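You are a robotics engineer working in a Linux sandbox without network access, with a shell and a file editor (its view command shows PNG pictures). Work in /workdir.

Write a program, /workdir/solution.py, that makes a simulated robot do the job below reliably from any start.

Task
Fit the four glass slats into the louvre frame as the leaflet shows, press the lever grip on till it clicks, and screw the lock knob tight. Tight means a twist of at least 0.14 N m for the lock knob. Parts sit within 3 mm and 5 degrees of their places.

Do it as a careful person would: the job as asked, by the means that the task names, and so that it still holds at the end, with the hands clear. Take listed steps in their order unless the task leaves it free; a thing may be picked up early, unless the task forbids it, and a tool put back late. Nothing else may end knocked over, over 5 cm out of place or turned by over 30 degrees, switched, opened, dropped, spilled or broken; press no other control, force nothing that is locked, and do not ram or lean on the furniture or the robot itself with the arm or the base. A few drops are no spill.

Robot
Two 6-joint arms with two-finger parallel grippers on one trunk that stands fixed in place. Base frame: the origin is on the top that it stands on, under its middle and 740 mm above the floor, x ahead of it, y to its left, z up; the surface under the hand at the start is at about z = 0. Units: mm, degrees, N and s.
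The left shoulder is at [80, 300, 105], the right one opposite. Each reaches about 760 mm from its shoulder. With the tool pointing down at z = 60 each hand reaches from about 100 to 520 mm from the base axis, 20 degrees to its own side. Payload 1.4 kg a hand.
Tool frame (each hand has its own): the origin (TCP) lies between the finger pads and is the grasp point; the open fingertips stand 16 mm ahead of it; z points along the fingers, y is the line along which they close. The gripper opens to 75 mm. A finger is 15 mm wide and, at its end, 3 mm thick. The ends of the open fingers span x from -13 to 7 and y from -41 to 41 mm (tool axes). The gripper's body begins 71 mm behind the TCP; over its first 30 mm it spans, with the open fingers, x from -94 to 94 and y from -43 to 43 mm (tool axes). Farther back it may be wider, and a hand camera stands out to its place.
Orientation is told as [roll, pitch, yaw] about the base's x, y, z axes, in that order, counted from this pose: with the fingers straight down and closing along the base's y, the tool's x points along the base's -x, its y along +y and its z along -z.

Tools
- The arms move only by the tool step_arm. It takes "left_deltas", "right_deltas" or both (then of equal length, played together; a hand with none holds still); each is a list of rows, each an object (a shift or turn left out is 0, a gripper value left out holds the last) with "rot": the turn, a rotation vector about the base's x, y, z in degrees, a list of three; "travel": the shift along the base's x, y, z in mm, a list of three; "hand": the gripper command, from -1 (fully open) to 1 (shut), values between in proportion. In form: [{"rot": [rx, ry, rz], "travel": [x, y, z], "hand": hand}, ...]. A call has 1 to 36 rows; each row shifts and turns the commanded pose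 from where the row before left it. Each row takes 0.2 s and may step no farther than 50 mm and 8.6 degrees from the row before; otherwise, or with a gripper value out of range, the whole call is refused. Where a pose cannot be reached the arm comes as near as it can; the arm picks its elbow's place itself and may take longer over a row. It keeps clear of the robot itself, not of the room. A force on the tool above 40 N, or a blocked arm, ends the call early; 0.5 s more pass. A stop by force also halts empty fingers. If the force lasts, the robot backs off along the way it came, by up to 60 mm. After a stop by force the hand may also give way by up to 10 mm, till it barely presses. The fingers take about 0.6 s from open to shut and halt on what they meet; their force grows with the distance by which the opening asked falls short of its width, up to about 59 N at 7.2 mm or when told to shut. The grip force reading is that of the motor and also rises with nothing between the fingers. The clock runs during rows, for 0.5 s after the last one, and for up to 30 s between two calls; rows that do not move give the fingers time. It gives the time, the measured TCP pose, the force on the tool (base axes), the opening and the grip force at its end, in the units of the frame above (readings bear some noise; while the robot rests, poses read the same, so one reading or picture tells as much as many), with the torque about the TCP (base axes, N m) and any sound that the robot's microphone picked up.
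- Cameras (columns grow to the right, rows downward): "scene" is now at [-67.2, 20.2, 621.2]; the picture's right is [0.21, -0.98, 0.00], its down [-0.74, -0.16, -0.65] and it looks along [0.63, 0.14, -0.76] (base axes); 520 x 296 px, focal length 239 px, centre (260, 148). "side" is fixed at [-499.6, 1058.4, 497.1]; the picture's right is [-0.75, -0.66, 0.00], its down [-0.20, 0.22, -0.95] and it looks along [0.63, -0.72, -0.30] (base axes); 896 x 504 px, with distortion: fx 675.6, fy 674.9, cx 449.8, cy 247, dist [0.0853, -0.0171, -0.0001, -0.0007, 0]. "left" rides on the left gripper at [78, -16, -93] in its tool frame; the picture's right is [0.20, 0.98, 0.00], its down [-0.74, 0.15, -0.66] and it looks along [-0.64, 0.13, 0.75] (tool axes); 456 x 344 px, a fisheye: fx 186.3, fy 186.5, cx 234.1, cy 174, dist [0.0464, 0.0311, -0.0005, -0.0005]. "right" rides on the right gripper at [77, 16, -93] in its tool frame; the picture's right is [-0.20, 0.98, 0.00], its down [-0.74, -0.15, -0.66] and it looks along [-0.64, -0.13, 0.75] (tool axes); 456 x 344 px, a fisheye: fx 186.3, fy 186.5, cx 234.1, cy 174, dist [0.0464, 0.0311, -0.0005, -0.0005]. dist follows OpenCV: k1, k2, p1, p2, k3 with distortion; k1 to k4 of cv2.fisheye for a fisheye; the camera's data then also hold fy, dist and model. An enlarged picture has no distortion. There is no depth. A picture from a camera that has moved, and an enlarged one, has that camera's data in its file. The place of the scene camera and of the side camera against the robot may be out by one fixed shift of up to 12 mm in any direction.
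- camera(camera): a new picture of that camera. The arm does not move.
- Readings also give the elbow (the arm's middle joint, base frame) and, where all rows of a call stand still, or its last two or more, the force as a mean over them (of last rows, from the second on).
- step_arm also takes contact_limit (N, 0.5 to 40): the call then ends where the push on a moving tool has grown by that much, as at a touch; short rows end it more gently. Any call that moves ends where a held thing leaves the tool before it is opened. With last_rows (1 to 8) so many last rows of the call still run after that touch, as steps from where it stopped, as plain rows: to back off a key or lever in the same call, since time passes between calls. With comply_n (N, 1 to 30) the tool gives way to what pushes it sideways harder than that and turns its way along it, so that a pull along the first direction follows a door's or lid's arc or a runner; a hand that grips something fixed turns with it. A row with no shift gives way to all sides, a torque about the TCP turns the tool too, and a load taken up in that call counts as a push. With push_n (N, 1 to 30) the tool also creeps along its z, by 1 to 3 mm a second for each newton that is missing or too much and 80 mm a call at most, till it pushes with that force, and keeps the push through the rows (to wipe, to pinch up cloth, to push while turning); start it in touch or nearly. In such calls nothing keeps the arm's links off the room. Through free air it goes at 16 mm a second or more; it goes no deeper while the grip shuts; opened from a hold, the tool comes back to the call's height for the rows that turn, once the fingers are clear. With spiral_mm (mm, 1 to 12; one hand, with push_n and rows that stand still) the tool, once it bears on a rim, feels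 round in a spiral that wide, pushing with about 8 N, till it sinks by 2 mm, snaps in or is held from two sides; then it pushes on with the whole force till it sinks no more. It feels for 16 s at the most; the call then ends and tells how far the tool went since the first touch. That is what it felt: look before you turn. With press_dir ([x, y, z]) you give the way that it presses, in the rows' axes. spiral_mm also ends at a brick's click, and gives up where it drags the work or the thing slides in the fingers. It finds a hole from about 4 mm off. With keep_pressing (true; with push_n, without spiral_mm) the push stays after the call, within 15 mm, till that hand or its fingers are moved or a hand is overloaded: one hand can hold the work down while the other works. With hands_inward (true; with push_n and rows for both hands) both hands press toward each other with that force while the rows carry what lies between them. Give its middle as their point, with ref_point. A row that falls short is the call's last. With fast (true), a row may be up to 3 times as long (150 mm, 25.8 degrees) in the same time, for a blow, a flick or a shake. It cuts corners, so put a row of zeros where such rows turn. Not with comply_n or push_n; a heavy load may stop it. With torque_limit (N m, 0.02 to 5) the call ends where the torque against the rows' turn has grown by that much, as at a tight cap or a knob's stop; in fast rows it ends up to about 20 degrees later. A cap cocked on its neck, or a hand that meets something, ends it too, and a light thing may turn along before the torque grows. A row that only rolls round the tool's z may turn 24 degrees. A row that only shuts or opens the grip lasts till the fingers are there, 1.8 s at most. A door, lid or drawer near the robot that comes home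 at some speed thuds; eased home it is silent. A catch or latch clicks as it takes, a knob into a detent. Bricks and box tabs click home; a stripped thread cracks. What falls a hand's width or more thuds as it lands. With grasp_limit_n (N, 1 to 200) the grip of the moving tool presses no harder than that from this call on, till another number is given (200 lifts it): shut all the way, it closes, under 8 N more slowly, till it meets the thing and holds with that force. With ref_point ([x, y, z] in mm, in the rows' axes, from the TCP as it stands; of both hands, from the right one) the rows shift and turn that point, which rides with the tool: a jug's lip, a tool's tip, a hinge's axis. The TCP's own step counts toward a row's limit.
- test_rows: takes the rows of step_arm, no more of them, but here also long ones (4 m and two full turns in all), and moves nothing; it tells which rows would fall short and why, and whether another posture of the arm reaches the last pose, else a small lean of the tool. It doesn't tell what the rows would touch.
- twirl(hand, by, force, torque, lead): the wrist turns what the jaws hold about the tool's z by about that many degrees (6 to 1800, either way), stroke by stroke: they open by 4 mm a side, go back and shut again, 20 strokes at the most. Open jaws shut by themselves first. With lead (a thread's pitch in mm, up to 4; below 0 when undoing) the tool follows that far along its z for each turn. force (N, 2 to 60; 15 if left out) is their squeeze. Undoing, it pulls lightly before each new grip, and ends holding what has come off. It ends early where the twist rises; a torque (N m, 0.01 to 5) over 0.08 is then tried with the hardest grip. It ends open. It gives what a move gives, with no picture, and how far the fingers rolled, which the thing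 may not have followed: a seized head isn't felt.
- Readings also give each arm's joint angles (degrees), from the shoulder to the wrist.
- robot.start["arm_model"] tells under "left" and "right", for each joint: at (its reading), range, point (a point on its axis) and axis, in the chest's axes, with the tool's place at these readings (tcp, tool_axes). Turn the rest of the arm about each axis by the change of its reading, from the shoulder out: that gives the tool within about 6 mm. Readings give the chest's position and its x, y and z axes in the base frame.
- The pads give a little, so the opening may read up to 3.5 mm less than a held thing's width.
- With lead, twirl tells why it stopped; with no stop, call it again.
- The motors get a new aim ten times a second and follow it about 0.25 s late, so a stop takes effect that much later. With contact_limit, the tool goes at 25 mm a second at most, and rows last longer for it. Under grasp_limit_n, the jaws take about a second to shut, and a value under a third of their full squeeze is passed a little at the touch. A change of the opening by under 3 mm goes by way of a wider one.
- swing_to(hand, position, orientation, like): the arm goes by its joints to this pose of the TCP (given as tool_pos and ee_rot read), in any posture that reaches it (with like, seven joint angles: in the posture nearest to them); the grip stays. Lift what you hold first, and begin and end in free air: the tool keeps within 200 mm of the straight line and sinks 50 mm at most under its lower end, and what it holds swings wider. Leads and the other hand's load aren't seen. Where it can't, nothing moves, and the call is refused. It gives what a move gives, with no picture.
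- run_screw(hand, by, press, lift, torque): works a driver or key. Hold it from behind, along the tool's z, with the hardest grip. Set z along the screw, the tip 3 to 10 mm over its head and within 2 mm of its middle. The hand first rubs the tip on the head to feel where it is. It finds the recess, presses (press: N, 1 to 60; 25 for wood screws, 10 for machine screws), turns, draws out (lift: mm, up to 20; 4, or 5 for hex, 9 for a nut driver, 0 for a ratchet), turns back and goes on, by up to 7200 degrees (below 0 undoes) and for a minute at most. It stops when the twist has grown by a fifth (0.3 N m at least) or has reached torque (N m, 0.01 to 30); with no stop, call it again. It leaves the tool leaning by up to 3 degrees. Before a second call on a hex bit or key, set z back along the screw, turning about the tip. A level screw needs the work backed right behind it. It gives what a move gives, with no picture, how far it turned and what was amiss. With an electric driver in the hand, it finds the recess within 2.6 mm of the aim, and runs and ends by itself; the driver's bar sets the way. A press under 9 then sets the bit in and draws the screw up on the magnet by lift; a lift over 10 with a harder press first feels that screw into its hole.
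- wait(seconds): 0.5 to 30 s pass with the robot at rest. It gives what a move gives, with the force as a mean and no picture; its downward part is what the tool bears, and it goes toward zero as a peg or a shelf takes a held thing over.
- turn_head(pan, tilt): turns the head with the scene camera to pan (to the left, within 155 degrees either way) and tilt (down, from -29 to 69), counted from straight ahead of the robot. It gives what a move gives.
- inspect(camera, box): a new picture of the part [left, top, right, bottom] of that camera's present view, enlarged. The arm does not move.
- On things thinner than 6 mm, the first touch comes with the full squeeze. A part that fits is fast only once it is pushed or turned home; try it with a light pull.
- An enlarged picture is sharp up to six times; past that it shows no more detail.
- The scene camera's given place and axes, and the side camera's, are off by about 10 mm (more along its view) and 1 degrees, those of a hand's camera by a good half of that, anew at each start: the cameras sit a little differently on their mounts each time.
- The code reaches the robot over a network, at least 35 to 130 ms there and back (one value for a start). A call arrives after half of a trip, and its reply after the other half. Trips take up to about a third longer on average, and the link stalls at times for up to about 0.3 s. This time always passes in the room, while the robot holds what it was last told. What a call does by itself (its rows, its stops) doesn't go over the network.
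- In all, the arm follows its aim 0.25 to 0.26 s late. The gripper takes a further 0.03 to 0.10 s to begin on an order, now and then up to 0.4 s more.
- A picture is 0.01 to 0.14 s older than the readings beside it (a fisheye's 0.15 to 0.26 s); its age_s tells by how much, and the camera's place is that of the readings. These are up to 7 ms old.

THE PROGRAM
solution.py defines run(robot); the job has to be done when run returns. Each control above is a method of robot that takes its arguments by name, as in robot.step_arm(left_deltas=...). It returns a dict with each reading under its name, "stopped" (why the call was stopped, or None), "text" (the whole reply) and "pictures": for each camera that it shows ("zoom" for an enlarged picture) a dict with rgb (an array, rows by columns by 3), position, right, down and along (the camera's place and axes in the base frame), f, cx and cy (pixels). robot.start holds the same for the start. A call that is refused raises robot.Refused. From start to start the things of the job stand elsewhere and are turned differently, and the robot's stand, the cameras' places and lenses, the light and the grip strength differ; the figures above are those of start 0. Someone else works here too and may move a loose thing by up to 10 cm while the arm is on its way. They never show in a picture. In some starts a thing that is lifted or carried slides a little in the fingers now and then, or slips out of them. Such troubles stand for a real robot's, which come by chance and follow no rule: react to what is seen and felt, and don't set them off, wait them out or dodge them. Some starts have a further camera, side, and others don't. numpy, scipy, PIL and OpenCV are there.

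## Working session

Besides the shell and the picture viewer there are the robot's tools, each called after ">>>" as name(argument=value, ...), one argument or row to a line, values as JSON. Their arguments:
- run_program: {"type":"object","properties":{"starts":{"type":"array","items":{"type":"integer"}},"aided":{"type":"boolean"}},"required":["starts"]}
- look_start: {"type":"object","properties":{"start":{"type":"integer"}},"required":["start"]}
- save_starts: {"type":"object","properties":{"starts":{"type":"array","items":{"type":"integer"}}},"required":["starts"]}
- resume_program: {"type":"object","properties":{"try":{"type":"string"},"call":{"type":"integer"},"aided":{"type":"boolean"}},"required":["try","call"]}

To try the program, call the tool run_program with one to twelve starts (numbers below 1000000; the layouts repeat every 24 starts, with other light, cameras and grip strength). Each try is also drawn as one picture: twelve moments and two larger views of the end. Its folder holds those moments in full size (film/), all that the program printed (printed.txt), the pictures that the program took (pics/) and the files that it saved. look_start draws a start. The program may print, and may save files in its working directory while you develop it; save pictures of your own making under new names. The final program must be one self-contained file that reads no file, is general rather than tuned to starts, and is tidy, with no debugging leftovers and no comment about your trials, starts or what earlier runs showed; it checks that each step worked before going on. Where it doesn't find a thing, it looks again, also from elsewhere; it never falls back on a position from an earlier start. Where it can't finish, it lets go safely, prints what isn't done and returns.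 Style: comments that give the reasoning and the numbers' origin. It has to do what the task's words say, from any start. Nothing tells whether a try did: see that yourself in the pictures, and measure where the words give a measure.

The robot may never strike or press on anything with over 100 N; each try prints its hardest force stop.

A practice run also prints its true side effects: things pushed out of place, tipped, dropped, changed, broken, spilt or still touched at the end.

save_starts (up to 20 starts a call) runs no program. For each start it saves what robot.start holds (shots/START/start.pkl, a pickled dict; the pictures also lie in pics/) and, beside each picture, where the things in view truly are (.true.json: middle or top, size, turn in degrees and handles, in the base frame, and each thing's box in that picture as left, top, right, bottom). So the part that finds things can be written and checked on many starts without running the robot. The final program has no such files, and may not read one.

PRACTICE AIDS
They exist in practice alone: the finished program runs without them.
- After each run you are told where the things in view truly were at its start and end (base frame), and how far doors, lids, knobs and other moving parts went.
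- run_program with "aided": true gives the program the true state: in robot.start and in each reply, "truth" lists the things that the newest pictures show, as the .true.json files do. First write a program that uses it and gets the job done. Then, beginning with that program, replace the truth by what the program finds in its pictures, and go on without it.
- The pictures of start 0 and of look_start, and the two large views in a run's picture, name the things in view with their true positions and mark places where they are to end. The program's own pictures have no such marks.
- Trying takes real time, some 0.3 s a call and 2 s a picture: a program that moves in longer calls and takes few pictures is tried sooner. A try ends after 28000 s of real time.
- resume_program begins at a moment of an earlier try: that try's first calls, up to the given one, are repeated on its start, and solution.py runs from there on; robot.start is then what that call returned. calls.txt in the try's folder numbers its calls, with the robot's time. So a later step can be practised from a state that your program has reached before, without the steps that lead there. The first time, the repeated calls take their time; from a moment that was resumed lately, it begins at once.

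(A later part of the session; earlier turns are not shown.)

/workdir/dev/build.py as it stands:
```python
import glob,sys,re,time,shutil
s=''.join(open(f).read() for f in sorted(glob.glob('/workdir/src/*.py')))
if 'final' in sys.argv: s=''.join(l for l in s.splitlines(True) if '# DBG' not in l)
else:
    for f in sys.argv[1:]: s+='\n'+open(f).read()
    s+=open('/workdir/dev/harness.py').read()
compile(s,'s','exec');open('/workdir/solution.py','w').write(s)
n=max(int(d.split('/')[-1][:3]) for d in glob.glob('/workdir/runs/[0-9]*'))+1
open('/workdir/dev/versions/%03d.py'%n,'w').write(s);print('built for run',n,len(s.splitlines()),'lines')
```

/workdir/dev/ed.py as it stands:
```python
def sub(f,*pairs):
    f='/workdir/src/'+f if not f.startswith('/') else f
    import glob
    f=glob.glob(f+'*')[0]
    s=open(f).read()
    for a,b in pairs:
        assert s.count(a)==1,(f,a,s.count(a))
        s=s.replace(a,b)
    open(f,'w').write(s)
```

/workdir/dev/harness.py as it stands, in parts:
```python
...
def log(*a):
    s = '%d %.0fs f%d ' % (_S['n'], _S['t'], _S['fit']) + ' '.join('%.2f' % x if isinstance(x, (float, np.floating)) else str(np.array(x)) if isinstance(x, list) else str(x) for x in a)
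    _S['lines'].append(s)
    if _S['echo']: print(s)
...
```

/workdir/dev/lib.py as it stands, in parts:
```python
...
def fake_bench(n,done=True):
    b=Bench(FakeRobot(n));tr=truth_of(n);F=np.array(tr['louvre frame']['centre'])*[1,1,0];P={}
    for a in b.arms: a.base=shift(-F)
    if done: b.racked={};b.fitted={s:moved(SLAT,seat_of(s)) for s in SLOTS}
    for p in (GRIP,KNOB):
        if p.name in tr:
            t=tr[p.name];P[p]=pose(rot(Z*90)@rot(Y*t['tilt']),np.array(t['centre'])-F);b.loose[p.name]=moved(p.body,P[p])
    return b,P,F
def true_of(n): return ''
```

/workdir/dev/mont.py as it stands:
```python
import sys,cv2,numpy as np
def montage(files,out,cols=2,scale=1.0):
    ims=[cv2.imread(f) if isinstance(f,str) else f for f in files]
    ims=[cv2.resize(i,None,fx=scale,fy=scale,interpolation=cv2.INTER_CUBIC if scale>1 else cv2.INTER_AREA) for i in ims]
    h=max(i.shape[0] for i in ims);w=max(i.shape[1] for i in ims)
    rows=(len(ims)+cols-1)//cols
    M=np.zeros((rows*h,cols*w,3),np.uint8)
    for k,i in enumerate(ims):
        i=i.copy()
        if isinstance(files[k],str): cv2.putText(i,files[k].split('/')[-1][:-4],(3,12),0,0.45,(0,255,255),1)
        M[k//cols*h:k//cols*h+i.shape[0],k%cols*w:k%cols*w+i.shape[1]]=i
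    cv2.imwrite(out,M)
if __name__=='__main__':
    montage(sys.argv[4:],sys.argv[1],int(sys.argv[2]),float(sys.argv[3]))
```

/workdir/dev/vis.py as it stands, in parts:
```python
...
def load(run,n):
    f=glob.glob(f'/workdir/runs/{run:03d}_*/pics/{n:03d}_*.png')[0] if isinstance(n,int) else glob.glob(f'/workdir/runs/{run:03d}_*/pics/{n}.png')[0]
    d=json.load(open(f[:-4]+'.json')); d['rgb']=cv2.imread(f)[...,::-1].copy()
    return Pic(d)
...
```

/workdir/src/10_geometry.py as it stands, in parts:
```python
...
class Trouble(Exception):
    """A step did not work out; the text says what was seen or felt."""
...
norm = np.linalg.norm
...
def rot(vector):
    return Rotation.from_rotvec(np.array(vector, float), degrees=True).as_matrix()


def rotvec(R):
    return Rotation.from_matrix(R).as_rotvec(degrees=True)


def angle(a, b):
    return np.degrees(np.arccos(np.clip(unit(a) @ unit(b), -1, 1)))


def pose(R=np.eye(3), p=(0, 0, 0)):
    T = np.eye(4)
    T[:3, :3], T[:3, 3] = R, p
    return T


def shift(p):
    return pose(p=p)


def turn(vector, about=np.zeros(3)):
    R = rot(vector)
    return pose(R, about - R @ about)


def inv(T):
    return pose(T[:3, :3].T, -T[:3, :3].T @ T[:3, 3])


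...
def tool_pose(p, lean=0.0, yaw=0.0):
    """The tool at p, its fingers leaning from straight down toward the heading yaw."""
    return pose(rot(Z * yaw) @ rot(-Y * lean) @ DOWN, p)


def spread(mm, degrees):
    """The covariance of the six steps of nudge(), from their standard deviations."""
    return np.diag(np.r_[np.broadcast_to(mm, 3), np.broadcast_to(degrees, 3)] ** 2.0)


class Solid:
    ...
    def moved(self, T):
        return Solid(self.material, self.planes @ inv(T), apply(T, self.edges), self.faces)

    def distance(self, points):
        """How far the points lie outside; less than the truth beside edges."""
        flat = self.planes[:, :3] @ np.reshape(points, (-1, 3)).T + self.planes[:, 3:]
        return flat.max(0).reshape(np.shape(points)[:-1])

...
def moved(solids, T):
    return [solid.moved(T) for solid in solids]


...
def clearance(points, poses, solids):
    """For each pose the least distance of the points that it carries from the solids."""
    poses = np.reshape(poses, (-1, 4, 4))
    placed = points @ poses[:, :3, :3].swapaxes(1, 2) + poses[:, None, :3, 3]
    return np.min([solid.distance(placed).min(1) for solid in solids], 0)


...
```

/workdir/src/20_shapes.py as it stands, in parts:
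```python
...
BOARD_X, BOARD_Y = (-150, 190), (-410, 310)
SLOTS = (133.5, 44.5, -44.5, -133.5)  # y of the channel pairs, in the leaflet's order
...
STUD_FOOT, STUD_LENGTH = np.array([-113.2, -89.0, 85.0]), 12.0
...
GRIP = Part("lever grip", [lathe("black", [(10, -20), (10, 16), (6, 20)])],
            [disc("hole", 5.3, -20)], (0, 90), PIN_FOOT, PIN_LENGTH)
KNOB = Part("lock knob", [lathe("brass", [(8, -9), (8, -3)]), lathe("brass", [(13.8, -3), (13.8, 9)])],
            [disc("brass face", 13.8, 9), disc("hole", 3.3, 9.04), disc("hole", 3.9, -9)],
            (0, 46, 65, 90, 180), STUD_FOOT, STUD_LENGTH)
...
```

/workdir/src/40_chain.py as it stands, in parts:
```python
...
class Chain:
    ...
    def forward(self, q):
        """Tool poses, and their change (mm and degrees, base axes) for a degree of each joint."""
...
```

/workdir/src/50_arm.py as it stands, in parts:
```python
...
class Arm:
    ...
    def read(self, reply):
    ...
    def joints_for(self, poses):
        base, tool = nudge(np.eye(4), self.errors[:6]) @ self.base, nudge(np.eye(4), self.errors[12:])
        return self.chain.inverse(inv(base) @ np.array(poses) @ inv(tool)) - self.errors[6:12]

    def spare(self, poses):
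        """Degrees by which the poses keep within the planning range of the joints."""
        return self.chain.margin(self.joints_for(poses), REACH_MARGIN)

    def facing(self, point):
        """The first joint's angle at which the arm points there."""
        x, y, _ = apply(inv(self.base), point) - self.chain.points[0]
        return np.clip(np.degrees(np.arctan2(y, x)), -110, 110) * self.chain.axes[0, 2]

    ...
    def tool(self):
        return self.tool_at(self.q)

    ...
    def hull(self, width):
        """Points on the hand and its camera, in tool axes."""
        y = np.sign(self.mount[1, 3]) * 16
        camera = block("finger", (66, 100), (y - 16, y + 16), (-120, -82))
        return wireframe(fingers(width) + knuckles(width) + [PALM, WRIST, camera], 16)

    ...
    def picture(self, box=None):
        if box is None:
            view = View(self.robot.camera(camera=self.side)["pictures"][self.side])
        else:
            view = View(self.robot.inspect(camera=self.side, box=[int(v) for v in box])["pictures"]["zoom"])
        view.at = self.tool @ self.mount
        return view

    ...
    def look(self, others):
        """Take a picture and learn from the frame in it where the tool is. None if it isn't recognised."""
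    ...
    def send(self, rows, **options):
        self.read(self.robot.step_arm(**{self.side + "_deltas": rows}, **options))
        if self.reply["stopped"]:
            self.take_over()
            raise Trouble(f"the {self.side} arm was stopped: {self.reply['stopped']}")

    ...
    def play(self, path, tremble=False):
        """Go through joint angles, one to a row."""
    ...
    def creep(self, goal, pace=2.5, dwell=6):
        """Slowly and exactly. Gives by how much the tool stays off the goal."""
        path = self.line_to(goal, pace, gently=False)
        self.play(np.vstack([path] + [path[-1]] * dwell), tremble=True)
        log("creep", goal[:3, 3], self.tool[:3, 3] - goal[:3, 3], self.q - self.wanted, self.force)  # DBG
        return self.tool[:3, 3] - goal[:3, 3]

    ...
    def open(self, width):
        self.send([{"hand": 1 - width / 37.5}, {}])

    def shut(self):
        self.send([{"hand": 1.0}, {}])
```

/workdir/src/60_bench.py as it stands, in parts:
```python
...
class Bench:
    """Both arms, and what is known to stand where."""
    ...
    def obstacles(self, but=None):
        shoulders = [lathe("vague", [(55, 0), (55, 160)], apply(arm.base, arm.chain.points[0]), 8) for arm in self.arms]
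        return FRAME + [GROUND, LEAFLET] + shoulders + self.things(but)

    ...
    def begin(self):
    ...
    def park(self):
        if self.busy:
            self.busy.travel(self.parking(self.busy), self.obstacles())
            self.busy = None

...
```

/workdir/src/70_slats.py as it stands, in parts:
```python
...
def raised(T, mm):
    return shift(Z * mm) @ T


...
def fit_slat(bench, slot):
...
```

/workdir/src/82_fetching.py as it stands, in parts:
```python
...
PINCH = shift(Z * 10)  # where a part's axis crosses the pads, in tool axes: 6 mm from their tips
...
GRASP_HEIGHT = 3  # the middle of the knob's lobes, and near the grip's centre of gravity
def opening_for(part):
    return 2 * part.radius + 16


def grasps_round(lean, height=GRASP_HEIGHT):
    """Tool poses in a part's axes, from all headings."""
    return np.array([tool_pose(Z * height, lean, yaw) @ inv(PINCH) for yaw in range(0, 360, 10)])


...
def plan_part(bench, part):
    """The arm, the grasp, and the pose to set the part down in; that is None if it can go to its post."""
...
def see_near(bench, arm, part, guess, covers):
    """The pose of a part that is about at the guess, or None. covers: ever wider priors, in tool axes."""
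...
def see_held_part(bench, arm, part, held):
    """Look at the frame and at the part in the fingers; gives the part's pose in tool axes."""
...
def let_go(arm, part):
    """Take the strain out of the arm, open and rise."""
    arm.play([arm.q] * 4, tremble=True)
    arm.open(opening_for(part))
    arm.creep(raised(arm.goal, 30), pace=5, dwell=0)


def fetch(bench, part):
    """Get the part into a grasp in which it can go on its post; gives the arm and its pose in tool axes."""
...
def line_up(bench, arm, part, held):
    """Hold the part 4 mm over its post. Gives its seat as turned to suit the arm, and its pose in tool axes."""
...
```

View /workdir/runs/017_start2/film.png

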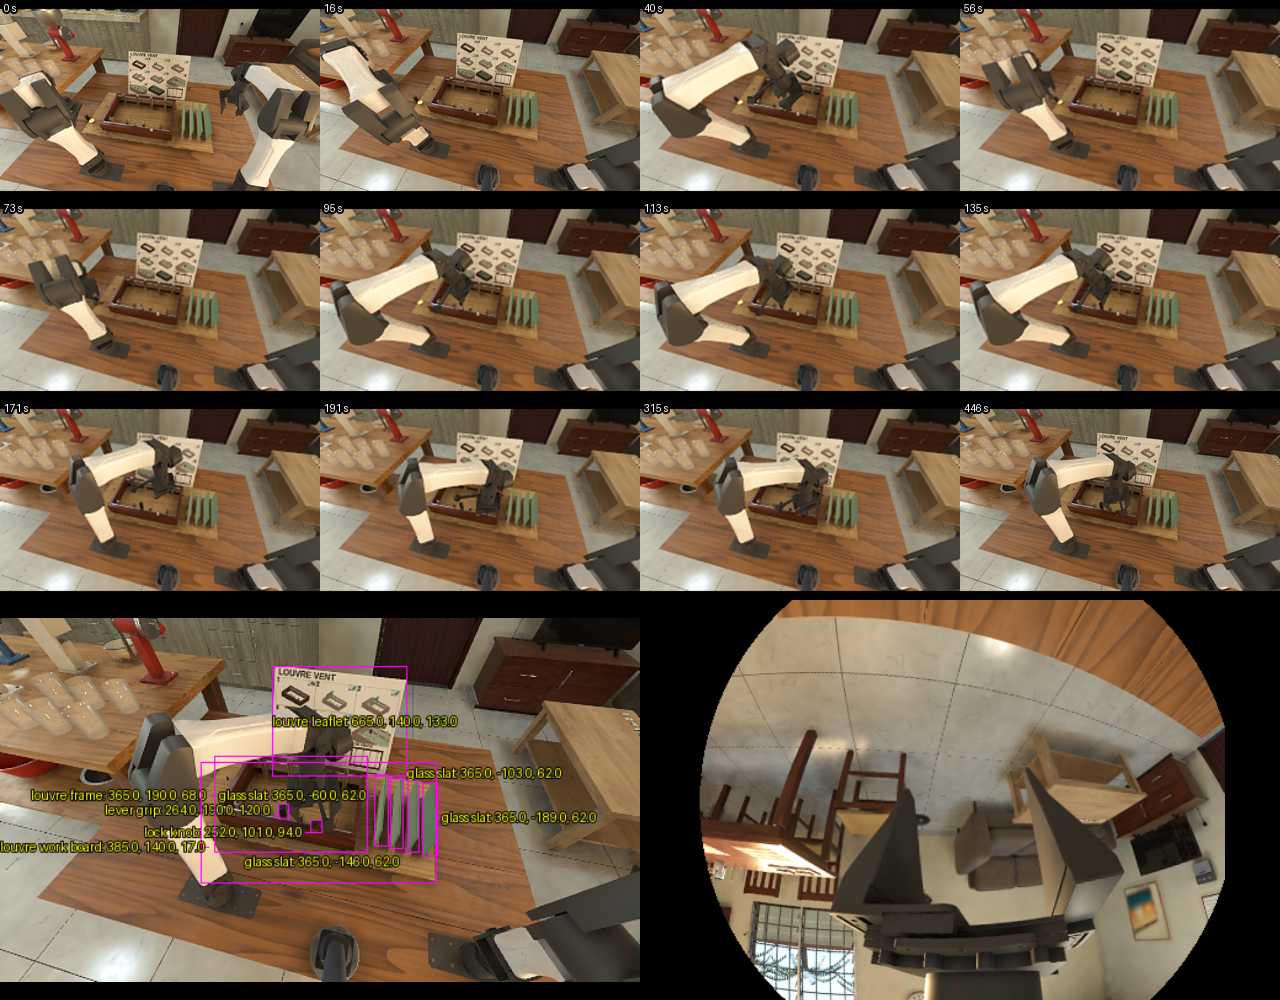

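```bash
cd /workdir && python3 - <<'E'
import pickle
rec=pickle.load(open('runs/017_start2/rec.pkl','rb'))
print({k:v for k,v in rec[57][2].items() if k not in('pictures','truth')})
E
cat > dev/exp9.py <<'E'
def run(robot):
    b=Bench(robot);b.begin()
    def st(tag):
        r=a.reply;T=a.tool@held
        W=np.r_[r['left_ft_force'],r['left_moment']]
        log(tag,'part',T[:3,3]-seat[:3,3],rotvec(T[:3,:3]@seat[:3,:3].T),'W',W,'dq',a.wanted+a.lead-a.q,a.width,r['left_grip_force'],r['stopped'])
    a,held=fetch(b,KNOB);seat,held=line_up(b,a,KNOB,held)
    for h in (8,5,3,1):
        a.creep(raised(seat,h)@inv(held),dwell=3);st('h%d'%h)
    a.play([a.q]*2,tremble=True);held=see_held_part(b,a,KNOB,held)
    z=(a.tool@held)[2,3]-seat[2,3];held=inv(grasps_round(0)[0]);seat=pose((a.tool@held)[:3,:3],seat[:3,3]);seat=pose(rot(Z*rotvec(seat[:3,:3])[2]),seat[:3,3])
    at=lambda yaw:raised(seat,z)@turn(Z*yaw)@inv(held)
    yaw=0;done=0
    for k in range(20):
        while yaw>-80:
            yaw-=80;z-=.8*80/360
            a.creep(at(yaw),pace=20,dwell=0);st('turn %d'%yaw)
            done+=a.reply['left_moment'][2]>.12
        a.open(40)
        if k%3==0 or done:
            b.look(a);T=see_near(b,a,KNOB,raised(seat,z),[spread((.5,.5,2),.5)]);z=T[2,3]-seat[2,3]
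        if done>=3 : break
        a.creep(at(0),pace=20,dwell=0);a.creep(at(80),pace=20,dwell=3);yaw=80;st('back')
        a.send([{'hand':1},{}],grasp_limit_n=12);st('shut')
    a.creep(at(0),pace=20,dwell=6);a.send([{'hand':1},{}],grasp_limit_n=200);st('hard')
    K=np.array([80,80,80,10,10,10.]);l0=a.lead;q=a.q
    for M in (.1,.2,.3,.4,.5,.6,.8,1,1.2,1.5,1.8,2.2):
        J=a.chain.forward(a.q)[1]
        a.lead=l0+np.degrees(J[5]*-M/K)
        a.play([q]*3);st('M%.1f'%M);a.picture();log(true_of(KNOB.name))
    a.open(40);a.lead=l0
E
python3 dev/build.py dev/exp9.py
```

```text
{'stopped': None, 'text': "time: 116.3\nleft_tool_pos: [265.4, 189.3, 132.4]\nleft_ee_rot: [1.2, -21.0, -31.5]\nleft_ft_force: [-0.2, -1.1, 2.9]\nleft_moment: [-0.01, 0.14, 0.0]\nleft_width: 18.7\nleft_grip_force: 54.2\nleft_joint angles: [28.9, -18.5, 0.0, 118.4, 59.1, 90.2, -2.4]\nleft_elbow: [4.2, 331.1, 354.9]\nright_tool_pos: [163.3, -479.1, 205.5]\nright_ee_rot: [0.0, -20.1, -60.3]\nright_ft_force: [0.3, -0.9, 0.7]\nright_moment: [-0.01, 0.01, -0.06]\nright_width: 74.9\nright_grip_force: 0.0\nright_joint angles: [-60.0, -19.7, 0.0, 101.9, 77.7, 90.1, 0.3]\nright_elbow: [26.1, -240.1, 354.3]\nleft joints allow a turn about the tool's z of: [120.0, -130.0]\nchest position: [0.2, -0.1, 104.9]\nchest axes: [[1.0, 0.0, 0.0], [0.0, 1.0, 0.0], [0.0, 0.0, 1.0]]\nhead pan, tilt: [12.1, 52.0]\nheard: snap", 'time': 116.3, 'left_tool_pos': [265.4, 189.3, 132.4], 'left_ee_rot': [1.2, -21.0, -31.5], 'left_ft_force': [-0.2, -1.1, 2.9], 'left_moment': [-0.01, 0.14, 0.0], 'left_width': 18.7, 'left_grip_force': 54.2, 'left_joint angles': [28.9, -18.5, 0.0, 118.4, 59.1, 90.2, -2.4], 'left_elbow': [4.2, 331.1, 354.9], 'right_tool_pos': [163.3, -479.1, 205.5], 'right_ee_rot': [0.0, -20.1, -60.3], 'right_ft_force':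 [0.3, -0.9, 0.7], 'right_moment': [-0.01, 0.01, -0.06], 'right_width': 74.9, 'right_grip_force': 0.0, 'right_joint angles': [-60.0, -19.7, 0.0, 101.9, 77.7, 90.1, 0.3], 'right_elbow': [26.1, -240.1, 354.3], "left joints allow a turn about the tool's z of": [120.0, -130.0], 'chest position': [0.2, -0.1, 104.9], 'chest axes': [[1.0, 0.0, 0.0], [0.0, 1.0, 0.0], [0.0, 0.0, 1.0]], 'head pan, tilt': [12.1, 52.0], 'heard': 'snap'}
built for run 18 1476 lines
```

>>> run_program(
  starts=[2],
  aided=true,
)

```text
start 2: the program ran to its end; ended at 433 s after 157 calls; force stops 0; side effects: louvre knob is still touched; picture: runs/018_start2/film.png
truly, at the start (base frame, mm): glass slat middle [365.0, -60.0, 62.0], turned -90.0 degrees; glass slat middle [365.0, -103.0, 62.0], turned -90.0 degrees; glass slat middle [365.0, -146.0, 62.0], turned -90.0 degrees; glass slat middle [365.0, -189.0, 62.0], turned -90.0 degrees; lever grip middle [311.0, 522.0, 20.0], turned 42.0 degrees; lock knob middle [286.0, 472.0, 21.0], turned 57.0 degrees; louvre frame middle [365.0, 190.0, 68.0], turned -90.0 degrees; tambi press work board middle [425.0, 520.0, -235.0], turned 0.0 degrees; louvre work board middle [385.0, 140.0, 17.0], turned -90.0 degrees
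truly, at the end (base frame, mm): glass slat middle [365.0, -60.0, 62.0], turned -90.0 degrees; glass slat middle [365.0, -103.0, 62.0], turned -90.0 degrees; glass slat middle [365.0, -146.0, 62.0], turned -90.0 degrees; glass slat middle [365.0, -189.0, 62.0], turned -90.0 degrees; lever grip middle [311.0, 522.0, 20.0], turned 42.0 degrees; lock knob middle [253.0, 102.0, 94.0], turned -72.0 degrees; louvre frame middle [366.0, 191.0, 68.0], turned -90.0 degrees; louvre work board middle [385.0, 140.0, 17.0], turned -90.0 degrees; louvre leaflet middle [665.0, 140.0, 133.0], turned -90.0 degrees
EXC at call 157 ", line 746, in send
    raise Trouble(f"the {self.side} arm was stopped: {self.reply['stopped']}")
<run_path>.Trouble: the left arm was stopped: stopped in row 15 (left hand): the held thing left the tool; the commanded pose is now the measured one
```

```bash
cd /workdir; grep -v ' creep \| rest \| look ' runs/018_start2/log.txt | sed -n '/ h8 /,$p' | cut -d' ' -f2,4- | tr -s ' ' | cut -c1-230 | awk 'NR<22 || /near/ || NR>50'
```

```text
104s h8 part [0.33 0.46 9.27] [-0.09 0.14 0.08] W [-0.1 -0.5 0.6 -0.01 -0.03 0.01] dq [ 0.02 -0.32 0.08 -0.11 -0.13 -0.03] 26.50 55.20 None
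106s h5 part [-0.12 0.56 6.15] [-0.22 0.05 0.13] W [-0.6 -0.7 0.1 -0.03 0.03 -0.02] dq [-0.02 -0.09 -0.19 0.09 -0.12 -0.12] 26.50 55.10 None
108s h3 part [0.08 0.37 6.03] [-0.48 -0.05 0.06] W [ 0.4 -1.3 1.6 0.06 0.02 0.04] dq [ 0.03 0.13 0.02 -0.08 -0.03 -0.01] 26.10 55.50 None
110s h1 part [-0.13 0.15 5.93] [-0.81 -0.28 -0.08] W [-0.2 -0.2 2.3 0. 0.05 -0.03] dq [-0.02 0.54 0.03 -0.11 0. 0.08] 26.10 55.10 None
111s near lock knob [-113.23 -88.54 100.1 ] [-0.09 -0.08 0.09 -0.7 0.61 0.01] 0.98 116 [0.2 0.33 0.39 0.57 0.6 0.98] TRUE [-113. -89. 100.] tilt 0 yaw -74.0
116s turn -80 part [ 1.08 -1.62 5.67] [ -0.89 0.28 -78.33] W [ 1.5 -0.3 -0.2 -0.56 -0.02 0.07] dq [ 0.32 -1.05 0.58 0.13 0.57 -1.31] 25.70 55.30 None
117s near lock knob [-113.28 -88.73 100.08] [-0.28 -0.03 0.16 0.07 0.03 -0. ] 0.99 137 [0.11 0.28 0.32 0.38 0.4 0.5 ] TRUE [-113. -89. 100.] tilt 0 yaw -156.0
126s back part [0.49 0.51 6.11] [ 0.14 0.25 79.64] W [ 0.5 -0.4 -1.4 0. 0.04 -0.02] dq [ 0.02 -0.55 -0. 0.06 -0.09 0.41] 39.80 0.10 None
128s shut part [ 0.79 -0.11 6.18] [-0.06 0.4 79.78] W [ 0.8 -1.7 0.1 0.01 0.01 -0.03] dq [ 0.08 -0.52 -0.02 0.2 0.07 0.33] 27.30 12.40 None
133s turn 0 part [-0.5 -1.44 6.18] [-0.27 0.67 1.46] W [ 0.9 -2.5 2.1 0.06 -0.08 0.05] dq [ 0.15 -0.83 0.45 -0.16 0.39 -1.28] 26.50 7.30 None
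137s turn -80 part [-1.73 -0.68 5.88] [ -0.78 0.71 -78.92] W [ 0.5 -1. 1.8 -0.08 0.07 0.07] dq [-0.03 -0.82 0.46 -0.4 0.58 -1.07] 26.50 8.10 None
148s back part [0.4 1.26 5.99] [ 0.12 0.1 79.98] W [ 0.7 -0.4 0.1 0.03 -0.01 0.01] dq [ 0.08 -0.35 -0.16 0.05 -0.23 0.13] 40.60 0.10 None
150s shut part [ 0.35 -0.14 6.01] [-0.14 0.31 79.92] W [ 0.6 -0.5 0.5 0.01 0.03 -0.04] dq [ 0. -0.34 -0.16 0.25 0.01 0.11] 27.30 11.40 None
154s turn 0 part [-0.08 -3.64 6.63] [-0.84 0.59 1.55] W [-0.1 -2.8 1. 0.05 -0.24 0.08] dq [ 0.14 -0.78 0.67 0.06 0.69 -1.38] 26.10 13.60 None
158s turn -80 part [-3.35 -1.05 6.12] [ -1.25 0.81 -78.84] W [ 0.6 -1.7 1.5 -0.15 0.04 0.02] dq [-0.07 -0.66 0.51 -0.57 1.02 -1.18] 26.10 13.00 None
169s back part [0.21 2.06 5.85] [ 0.28 0.13 79.86] W [ 0.3 0.1 0.1 -0.01 0.03 -0.05] dq [ 0.16 -0.36 -0.12 -0.13 -0.22 0.33] 40.20 0.00 None
171s shut part [0.35 0.41 5.93] [-0.09 0.42 79.83] W [ 0.1 -0.5 1.1 -0.01 0.03 0.03] dq [ 0.12 -0.34 -0.12 0.15 0.1 0.32] 27.30 13.70 None
175s turn 0 part [-0.24 -2.48 6.42] [-0.55 0.58 1.33] W [-0.2 -2.9 1.9 0.02 -0.09 0.05] dq [ 0.11 -0.76 0.64 -0.14 0.5 -1.19] 26.50 9.60 None
179s turn -80 part [-2.24 -0.52 5.93] [ -0.89 0.78 -78.91] W [ 1.1 -0.9 1.5 -0.1 0.04 0.12] dq [-0.02 -0.76 0.6 -0.63 0.7 -1.07] 26.10 8.20 None
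180s near lock knob [-113.2 -88.77 98.95] [-0.23 0.04 -0.07 0.03 0.01 0. ] 0.97 136 [0.11 0.27 0.32 0.38 0.4 0.5 ] TRUE [-113. -89. 99.] tilt 0 yaw 130.0
190s back part [1.73 1.47 4.91] [-0.09 0.07 79.95] W [ 1.2 -0.4 0.8 0.04 0.03 0.04] dq [ 0.27 -0.36 -0.19 0.29 -0.21 0.34] 40.20 0.00 None
243s near lock knob [-113.06 -88.76 97.94] [-0.21 0.18 0.06 0.04 0. -0.01] 0.99 136 [0.12 0.27 0.32 0.38 0.4 0.5 ] TRUE [-113. -88. 98.] tilt 0 yaw 57.0
307s near lock knob [-113.2 -88.88 96.51] [-0.12 0.02 -0.36 -0.01 -0.06 0.01] 0.99 138 [0.11 0.27 0.32 0.38 0.4 0.5 ] TRUE [-113. -89. 96.] tilt 0 yaw -14.0
338s back part [0.15 0.8 2.73] [ 0.02 0.22 79.92] W [ 0.4 -1. 0.2 -0.04 0. 0.02] dq [ 0.05 -0.3 -0.14 0.07 -0.1 0.16] 40.20 0.10 None
340s shut part [ 0.08 -0.66 2.6 ] [-0.3 0.51 79.99] W [ 1.3 -0.8 -0.2 0.04 0.07 0.01] dq [ 0.02 -0.26 -0.23 0.35 0.22 0.06] 27.70 7.40 None
344s turn 0 part [-0.78 -2.28 2.75] [-0.66 0.77 1.46] W [ 0.1 -3. 2.5 0.02 -0.05 0.04] dq [ 0.2 -0.69 0.47 -0.07 0.72 -1.23] 26.50 10.40 None
348s turn -80 part [-2.09 -0.92 2.28] [ -0.82 0.85 -78.76] W [-0.6 -2.6 0.8 -0.12 0.02 0.08] dq [-0.09 -0.96 0.68 -0.6 0.65 -1.29] 26.10 8.50 None
359s back part [0.47 0.81 2.29] [ 0. 0.25 79.97] W [ 0.6 -0.6 0.3 0. 0.01 0. ] dq [ 0.11 -0.34 -0.12 0.09 -0.07 0.17] 40.20 0.00 None
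361s shut part [ 0.29 -0.54 2.2 ] [-0.21 0.44 79.99] W [ 0.3 -1. -0.5 -0.01 0.04 -0.02] dq [ 0.02 -0.34 -0.14 0.28 0.14 0.06] 27.30 11.40 None
365s turn 0 part [-0.88 -2.14 2.24] [-0.84 0.73 1.41] W [ 0.1 -1.7 0.9 0.04 -0.09 0.02] dq [ 0.24 -0.49 0.23 0.13 0.8 -1.14] 26.90 9.30 None
369s turn -80 part [-1.85 -0.64 2.01] [ -0.83 1.04 -78.85] W [ 1.2 -2.1 1.7 0.04 0.11 0.02] dq [ 0.03 -1.07 0.83 -0.8 0.7 -1.07] 26.10 13.90 None
370s near lock knob [-113.12 -88.87 95.47] [-0.12 0.1 0.02 -0.1 -0. -0.02] 0.99 136 [0.11 0.27 0.33 0.38 0.4 0.5 ] TRUE [-113. -89. 95.] tilt 0 yaw -86.0
380s back part [-0.55 0.33 2.16] [ 0.05 0.34 79.82] W [ 0.1 0.2 0.7 -0.01 -0.04 0.01] dq [-0.05 -0.31 -0.13 0.01 0.01 0.16] 40.20 0.20 None
382s shut part [-0.13 -0.69 2.15] [-0.2 0.42 79.9 ] W [ 0.5 -0.9 -0.2 0.01 0.02 -0.02] dq [-0.07 -0.31 -0.12 0.21 0.12 0.06] 27.30 11.10 None
386s turn 0 part [-1.22 -2.63 2.38] [-0.55 0.83 1.55] W [ 0.2 -2.2 0.7 0.05 -0.07 0.12] dq [ 0.1 -0.8 0.65 -0.26 0.7 -1.42] 26.90 9.70 None
390s turn -80 part [-2.57 -1.25 1.98] [ -1.2 0.63 -78.93] W [ 0.7 -2. 2. 0.1 0.11 0.05] dq [-0.01 -0.64 0.5 -0.44 0.93 -1.04] 26.10 14.60 None
401s back part [0.98 0.37 2.41] [-0.1 0.2 79.94] W [-0.3 -0.1 0.6 0.02 -0.01 -0.02] dq [ 0.09 -0.39 0.13 -0.02 -0.1 0.18] 40.20 0.10 None
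402s shut part [ 1.38 -0.77 2.26] [-0.36 0.48 80.02] W [ 0.2 -1.2 -0.6 -0.01 0. 0.04] dq [ 0.16 -0.42 0.13 0.21 0.2 0.17] 27.30 12.40 None
408s turn 0 part [-0.47 -4.26 2.1 ] [-1.25 0.51 1.45] W [ 1. -2.9 2.2 0.03 -0.07 0.09] dq [ 0.11 -0.46 0.39 0.39 0.88 -1.32] 26.10 10.80 None
412s turn -80 part [-4.13 -1.48 1.58] [ -1.52 1.32 -79.01] W [ 0.1 -1.6 1.6 -0.15 0.01 0.06] dq [-0.01 -0.98 0.9 -1.05 1.39 -0.94] 26.10 10.20 None
422s back part [-1.19 0.61 1.64] [ 0.08 0.32 79.85] W [ 0. -0.6 0.4 -0.01 0.03 -0.02] dq [-0.1 -0.18 -0.24 -0.03 -0.02 0.08] 40.20 0.00 None
425s shut part [-0.67 -0.52 1.65] [-0.17 0.41 79.94] W [-2.2 -0.9 0.4 -0.02 0.02 -0.03] dq [-0.12 -0.21 -0.18 0.15 0.1 -0.03] 27.30 11.50 None
430s turn 0 part [-0.15 -4.59 1.64] [-0.9 0.81 2.18] W [ 0.7 -3.4 2.7 0.1 -0.04 0.17] dq [ 0.21 -1.05 0.99 -0.07 0.9 -1.94] 26.90 11.90 None
433s TEXT step_arm stopped in row 15 (left hand): the held thing left the tool; the commanded pose is now the measured one
433s Traceback (most recent call last):
 "solution.py", line 1471, in run
 _run(_Rec(robot))
 ~~~~^^^^^^^^^^^^^
 "solution.py", line 1406, in run
 a.creep(at(yaw),pace=20,dwell=0);st('turn %d'%yaw)
 ~~~~~~~^^^^^^^^^^^^^^^^^^^^^^^^^
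 "solution.py", line 788, in creep
 self.play(np.vstack([path] + [path[-1]] * dwell), tremble=True)
 ~~~~~~~~~^^^^^^^^^^^^^^^^^^^^^^^^^^^^^^^^^^^^^^^^^^^^^^^^^^^^^^
 "solution.py", line 769, in play
 self.send(rows[start:start + 36])
 ~~~~~~~~~^^^^^^^^^^^^^^^^^^^^^^^^
 "solution.py", line 746, in send
 raise Trouble(f"the {self.side} arm was stopped: {self.reply['stopped']}")
the arm was stopped: stopped in row 15 (left hand): the held thing left the tool; the commanded pose is now the measured one
```

```bash
cd /workdir && for r in 017_start2 018_start2; do ls -l --time-style=full-iso runs/$r/pics/*.png | awk '{print $7,$9}' | sed 's/\..* .*\// /' | awk 'NR%5==0' | tr '\n' ';'; echo; ls -l --time-style=full-iso runs/$r/ dev/versions/${r:0:3}.py| awk '{print $7,$9}'; done; tail -3 runs/018_start2/calls.txt | cut -c1-200
```

```text
00:00:00 008_scene.png;00:00:00 021_left.png;00:00:00 035_zoom.png;00:00:00 049_left.png;00:00:00 065_zoom.png;00:00:00 096_left.png;00:00:00 106_zoom.png;00:00:00 120_left.png;00:00:00 133_zoom.png;00:00:00 144_left.png;
23:13:11.914111823 dev/versions/017.py
 
 
 
00:00:00.000000000 calls.txt
23:27:50.330680790 film
00:00:00.000000000 film.png
23:27:03.343912427 log.txt
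23:27:03.208980036 pics
23:14:13.669144699 printed.txt
23:27:03.358682900 rec.pkl
23:14:13.357525872 solution.py
00:00:00 008_scene.png;00:00:00 021_left.png;00:00:00 035_zoom.png;00:00:00 051_left.png;00:00:00 062_zoom.png;00:00:00 101_left.png;00:00:00 151_zoom.png;
23:28:47.654982426 dev/versions/018.py
 
 
 
00:00:00.000000000 calls.txt
23:42:06.334642348 film
00:00:00.000000000 film.png
23:41:30.253825523 log.txt
23:39:53.815968541 pics
23:41:30.250643969 printed.txt
23:41:30.258643968 rec.pkl
23:29:50.047478172 solution.py
155 424.6 s step_arm
156 429.5 s step_arm
157 433.0 s step_arm
```

```bash
cd /workdir && python3 - <<'E'
import sys;sys.path.insert(0,'dev')
from ed import sub
sub('50',('''REACH_MARGIN =''','''STIFFNESS = np.radians([80, 80, 80, 10, 10, 10])  # N m a degree, from the torque read against a joint's lag
REACH_MARGIN ='''),
('''        self.width, self.force = reply[self.side + "_width"], np.array(reply[self.side + "_ft_force"])
        self.reply = reply
''','''        self.width, self.force, self.moment = (reply[self.side + key] for key in ("_width", "_ft_force", "_moment"))
        self.heard += str(reply.get("heard") or "")
        self.reply = reply
'''),('''        self.calibrated = False
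''','''        self.calibrated = False
        self.heard = ""  # the sounds since this was last cleared
'''),
('''    def route(self, end''','''    def bear(self, force=(0, 0, 0), torque=(0, 0, 0)):
        """Bear on what the tool touches, by commanding each soft joint just far enough past where it stands."""
        load = np.r_[np.degrees(force) / 1000, torque] @ self.chain.forward(self.q)[1]
        self.play(np.linspace(self.wanted, self.q + load / STIFFNESS, 5)[[1, 2, 3, 4, 4, 4, 4]], tremble=True)
        log("bear", force, torque, self.tool[:3, 3], self.q[5], self.force, self.moment)  # DBG

    def route(self, end'''),
('''    def shut(self):
        self.send([{"hand": 1.0}, {}])''','''    def shut(self, force=200):
        self.send([{"hand": 1.0}, {}], grasp_limit_n=force)'''))
sub('82',('''    arm.play([arm.q] * 4, tremble=True)
''','''    arm.bear()
'''))
sub('70',('''    arm.play([arm.q] * 4, tremble=True)
''','''    arm.bear()
'''))
E
cat > src/84_fastening.py <<'E'
# ---------------------------------------------------------------- fastening grip and knob

THREAD, PITCH = 6.0, 0.9  # the knob slides down to 6 mm over its seat, and sinks 0.9 mm a turn from there
TWIST = 0.3  # N m to tighten with: twice what is asked, as the reading is good only to 0.1
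LIGHT_GRIP = 12  # N; the pads then slip before the thread comes to harm


def lower_onto(arm, part, seat, held, depth):
    """Slide the part down its post till it is that far over its seat."""
    for height in np.linspace(part.post_length - 4, depth - 1, int(part.post_length / 6)):
        if arm.creep(raised(seat, height) @ inv(held), dwell=3)[2] > 4.5:
            arm.creep(raised(seat, part.post_length + 8) @ inv(held), pace=4, dwell=0)
            return False
    return True


def put_on(bench, part, depth):
    arm, held = fetch(bench, part)
    for _ in range(4):
        seat, held = line_up(bench, arm, part, held)
        if lower_onto(arm, part, seat, held, depth):
            bench.fitted[part] = moved(part.body, seat)
            return arm
    raise Trouble(f"the {part.name} does not slide onto its post")


def see_on_post(bench, arm, part, height):
    """The part's offset from its seat; it is expected about that far over it."""
    bench.look(arm)
    T = see_near(bench, arm, part, raised(part.seat, height), [spread((0.7, 0.7, 2), 0.7), spread((2, 2, 6), 3)])
    if T is None:
        raise Trouble(f"the {part.name} is not seen on its post")
    return T[:3, 3] - part.seat[:3, 3]


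def fit_grip(bench):
    arm = put_on(bench, GRIP, 5)
    arm.heard = ""
    for force in (4, 8, 12, 18, 25):
        arm.bear(force=-Z * force)
        if force > 4 and ("snap" in arm.heard or "click" in arm.heard):
            break
    let_go(arm, GRIP)
    if norm(see_on_post(bench, arm, GRIP, 0)) > 2:
        raise Trouble("the lever grip is not down on its pin")


def stroke_range(bench, arm):
    """The headings between which the hand can go round the knob: half a turn if there is room."""
    middle = arm.facing(STUD_FOOT) * arm.chain.axes[0, 2]
    yaws = middle + np.arange(-90, 91, 5)
    poses = np.array([KNOB.seat @ tool_pose(Z * GRASP_HEIGHT, 0, yaw) @ inv(PINCH) for yaw in yaws])
    free = (arm.spare(poses) > 0) & (clearance(arm.hull(opening_for(KNOB)), poses, bench.obstacles(KNOB)) > 2)
    runs = [run[free[run]] for run in np.split(np.arange(len(yaws)), np.flatnonzero(~free))]
    longest = max(runs, key=len)
    if len(longest) < 7:
        raise Trouble("the hand has no room to turn the lock knob")
    return yaws[longest[-1]], yaws[longest[0]]


def fit_knob(bench):
    arm = put_on(bench, KNOB, THREAD)
    arm.bear(force=-Z * 2)
    first, last = stroke_range(bench, arm)
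    log("strokes", first, last)  # DBG
    place = Z * THREAD

    def hand_at(yaw):
        return shift(place) @ KNOB.seat @ tool_pose(Z * GRASP_HEIGHT, 0, yaw) @ inv(PINCH)

    def swing(start, end, dwell):
        yaws = np.r_[np.linspace(start, end, int(abs(end - start) / 5.7) + 2)[1:], [end] * dwell]
        arm.play(arm.joints_for([hand_at(yaw) for yaw in yaws]), tremble=True)

    arm.creep(hand_at(last), pace=22, dwell=0)
    for stroke in range(int(12 * 360 / (first - last))):
        arm.open(opening_for(KNOB))
        if stroke % 4 == 0:
            place = see_on_post(bench, arm, KNOB, place[2])
        swing(last, first, 2)
        arm.shut(LIGHT_GRIP)
        place = place - Z * PITCH * (first - last) / 360
        try:
            swing(first, last, 0)
        except Trouble:
            log("stroke stopped", stroke, place, arm.force, arm.moment, arm.width)  # DBG
            break
        log("stroke", stroke, place, arm.force, arm.moment, arm.width, arm.q[5] - arm.wanted[5])  # DBG
        if arm.moment[2] > 0.16 and place[2] < 1.5 or place[2] < -1:
            break
    arm.open(opening_for(KNOB))
    place = see_on_post(bench, arm, KNOB, place[2])
    arm.creep(hand_at((first + last) / 2), pace=22)
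    arm.shut()


E
cat > dev/exp10.py <<'E'
def run(robot):
    b=Bench(robot);b.begin()
    for slot in SLOTS:
        fit_slat(b,slot)
    fit_grip(b);fit_knob(b);a=b.busy
    a.picture();log('M0',true_of(KNOB.name))
    for M in (.15,.3,.3,.45,.6,.8,1,1.3,1.6,2):
        a.bear(torque=-Z*M);a.picture();log('M',M,true_of(KNOB.name))
    let_go(a,KNOB);b.park()
E
python3 dev/build.py dev/exp10.py
cat > /tmp/t3.py <<'E'
exec(open('/workdir/dev/lib.py').read())
def log(*a): L.append(a)
for n in range(24):
    b,P,F=fake_bench(n);a=b.arms[0];L=[];out=[]
    t0=time.time()
    for p in (GRIP,KNOB):
        for k in range(5):
            try: arm,g,rest=plan_part(b,p)
            except Trouble as e: out.append(str(e));break
            out.append('%s %s l%d %s'%(p.name[-4:],arm.side[0],round(angle(-g[:3,2],Z)),'' if rest is None else '->(%d,%d) t%d'%(*rest[:2,3],round(angle(rest[:3,2],Z)))))
            if rest is None: break
            b.loose[p]=rest if angle(rest[:3,2],Z)>20 else shift([*rest[:2,3],p.half])
        del b.loose[p];b.fitted[p]=moved(p.body,p.seat)
    print(n,F[:2],out,np.array(stroke_range(b,a)),'%.1f'%(time.time()-t0))
E
time python3 /tmp/t3.py
```

```text
built for run 19 1559 linesTraceback (most recent call last):
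  File "/tmp/t3.py", line 8, in <module>
    try: arm,g,rest=plan_part(b,p)
                    ~~~~~~~~~^^^^^
  File "/workdir/src/82_fetching.py", line 69, in plan_part
    T = bench.loose[part]
        ~~~~~~~~~~~^^^^^^
KeyError: <__main__.Part object at 0x7f64ea1f2ba0>

real	0m1.027s
user	0m0.637s
sys	0m0.162s
```

```bash
cd /workdir && sed -i 's/b.loose\[p.name\]=moved(p.body,P\[p\])/b.loose[p]=P[p]/' dev/lib.py; time python3 /tmp/t3.py
```

```text
0 [365. 190.] ['grip l l65 ->(-200,400) t90', 'grip l l60 ->(-200,400) t12', 'grip l l20 ', 'knob l l40 ->(-200,400) t0', 'knob l l0 '] [  43.94 -136.06] 2.1
1 [365. 190.] ['grip l l20 ', 'knob l l75 ->(-200,400) t46', 'knob l l10 ->(-200,400) t0', 'knob l l0 '] [  43.93 -136.07] 1.0
2 [365. 190.] ['grip l l20 ', 'knob l l0 '] [  43.93 -136.07] 0.1
3 [365. 190.] ['grip l l20 ', 'knob l l0 '] [  43.93 -136.07] 0.1
4 [315. 290.] ['grip l l20 ', 'knob l l5 ->(-200,400) t0', 'knob l l0 '] [  55.01 -124.99] 0.3
5 [365.  90.] ['grip l l20 ', 'knob l l0 '] [  32.69 -147.31] 0.1
6 [315. 140.] ['grip l l20 ', 'knob l l0 '] [  29.65 -150.35] 0.1
7 [315. 190.] ['grip l l70 ->(-200,400) t90', 'grip l l60 ->(-200,400) t12', 'grip l l20 ', 'knob l l0 '] [  35.47 -144.53] 1.8
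8 [315. 240.] ['grip l l75 ->(-200,400) t90', 'grip l l55 ->(-200,400) t6', 'grip l l20 ', 'knob l l0 '] [  43.6 -136.4] 1.9
9 [315. 240.] ['grip l l20 ', 'knob l l0 '] [  43.54 -136.46] 0.1
10 [365. 290.] ['grip l l20 ', 'knob l l0 '] [  62.68 -117.32] 0.1
11 [315.  90.] ['grip l l20 ', 'knob l l0 '] [  25.38 -154.62] 0.1
12 [365. 190.] ['grip l l20 ', 'knob l l0 '] [  43.96 -136.04] 0.1
13 [365. 140.] ['grip l l20 ', 'knob l l0 '] [  37.6 -142.4] 0.1
14 [365.  90.] ['grip l l20 ', 'knob l l0 '] [  32.66 -147.34] 0.1
15 [365. 190.] ['grip l l20 ', 'knob l l0 '] [  43.93 -136.07] 0.1
16 [365. 190.] ['grip l l65 ->(-200,400) t90', 'grip l l60 ->(-200,400) t12', 'grip l l20 ', 'knob l l0 '] [  43.97 -136.03] 2.2
17 [315. 140.] ['grip l l20 ', 'knob l l0 '] [  29.62 -150.38] 0.1
18 [315. 190.] ['grip l l20 ', 'knob l l0 '] [  35.5 -144.5] 0.1
19 [365. 140.] ['grip l l0 ->(-160,400) t0', 'grip l l20 ', 'knob l l0 '] [  37.61 -142.39] 0.4
20 [365. 190.] ['grip l l20 ', 'knob l l0 '] [  43.93 -136.07] 0.2
21 [365. 190.] ['grip l l0 ->(-200,400) t0', 'grip l l20 ', 'knob l l0 '] [  43.93 -136.07] 0.4
22 [365. 240.] ['grip l l20 ', 'knob l l0 '] [  52.19 -127.81] 0.1
23 [365. 190.] ['grip l l20 ', 'knob l l0 '] [  43.94 -136.06] 0.1
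real	0m12.742s
user	0m12.417s
sys	0m0.256s
```

```bash
cd /workdir && python3 - <<'E'
import sys;sys.path.insert(0,'dev')
from ed import sub
sub('82',('''    spots = np.mgrid[-200:161:40, -440:461:40, 1:2].reshape(3, -1).T
    things = [solid for solid in bench.obstacles(part) if solid.material != "table"]
    spots = spots[np.min([solid.distance(spots) for solid in things], 0) > 55]
    # The arm is at its best 280 mm out.
    spots = sorted(spots[:, :2], key=lambda s: abs(norm(s - shoulder) - 280) + 0.2 * norm(s - bench.loose[part][:2, 3]))
''','''    # Beside the board, the frame stays in the camera's view. The arm is at its best 280 mm out.
    spots = [np.array([x, BOARD_Y[1] + gap]) for x in range(-130, 111, 30) for gap in (50, 90)]
    spots = [s for s in spots if all(norm(s - T[:2, 3]) > 80 for p, T in bench.loose.items() if p is not part)]
    spots.sort(key=lambda s: abs(norm(s - shoulder) - 280) + s[1])
'''),('spots[:4]','spots[:5]'))
E
python3 /tmp/t3.py | grep -e '->'; python3 dev/build.py dev/exp10.py
```

```text
0 [365. 190.] ['grip l l65 ->(-130,360) t90', 'grip l l60 ->(-130,360) t12', 'grip l l20 ', 'knob l l40 ->(-130,360) t0', 'knob l l0 '] [  43.94 -136.06] 2.0
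1 [365. 190.] ['grip l l20 ', 'knob l l75 ->(-130,360) t46', 'knob l l15 ->(-130,360) t0', 'knob l l0 '] [  43.93 -136.07] 1.0
4 [315. 290.] ['grip l l20 ', 'knob l l5 ->(-130,360) t0', 'knob l l0 '] [  55.01 -124.99] 0.2
7 [315. 190.] ['grip l l70 ->(-130,360) t90', 'grip l l60 ->(-130,360) t12', 'grip l l20 ', 'knob l l0 '] [  35.47 -144.53] 1.5
8 [315. 240.] ['grip l l75 ->(-130,360) t90', 'grip l l60 ->(-130,360) t12', 'grip l l20 ', 'knob l l0 '] [  43.6 -136.4] 1.6
16 [365. 190.] ['grip l l65 ->(-130,360) t90', 'grip l l60 ->(-130,360) t12', 'grip l l20 ', 'knob l l0 '] [  43.97 -136.03] 1.5
19 [365. 140.] ['grip l l0 ->(-70,360) t0', 'grip l l20 ', 'knob l l0 '] [  37.61 -142.39] 0.2
21 [365. 190.] ['grip l l0 ->(-130,360) t0', 'grip l l20 ', 'knob l l0 '] [  43.93 -136.07] 0.3
built for run 19 1558 lines
```

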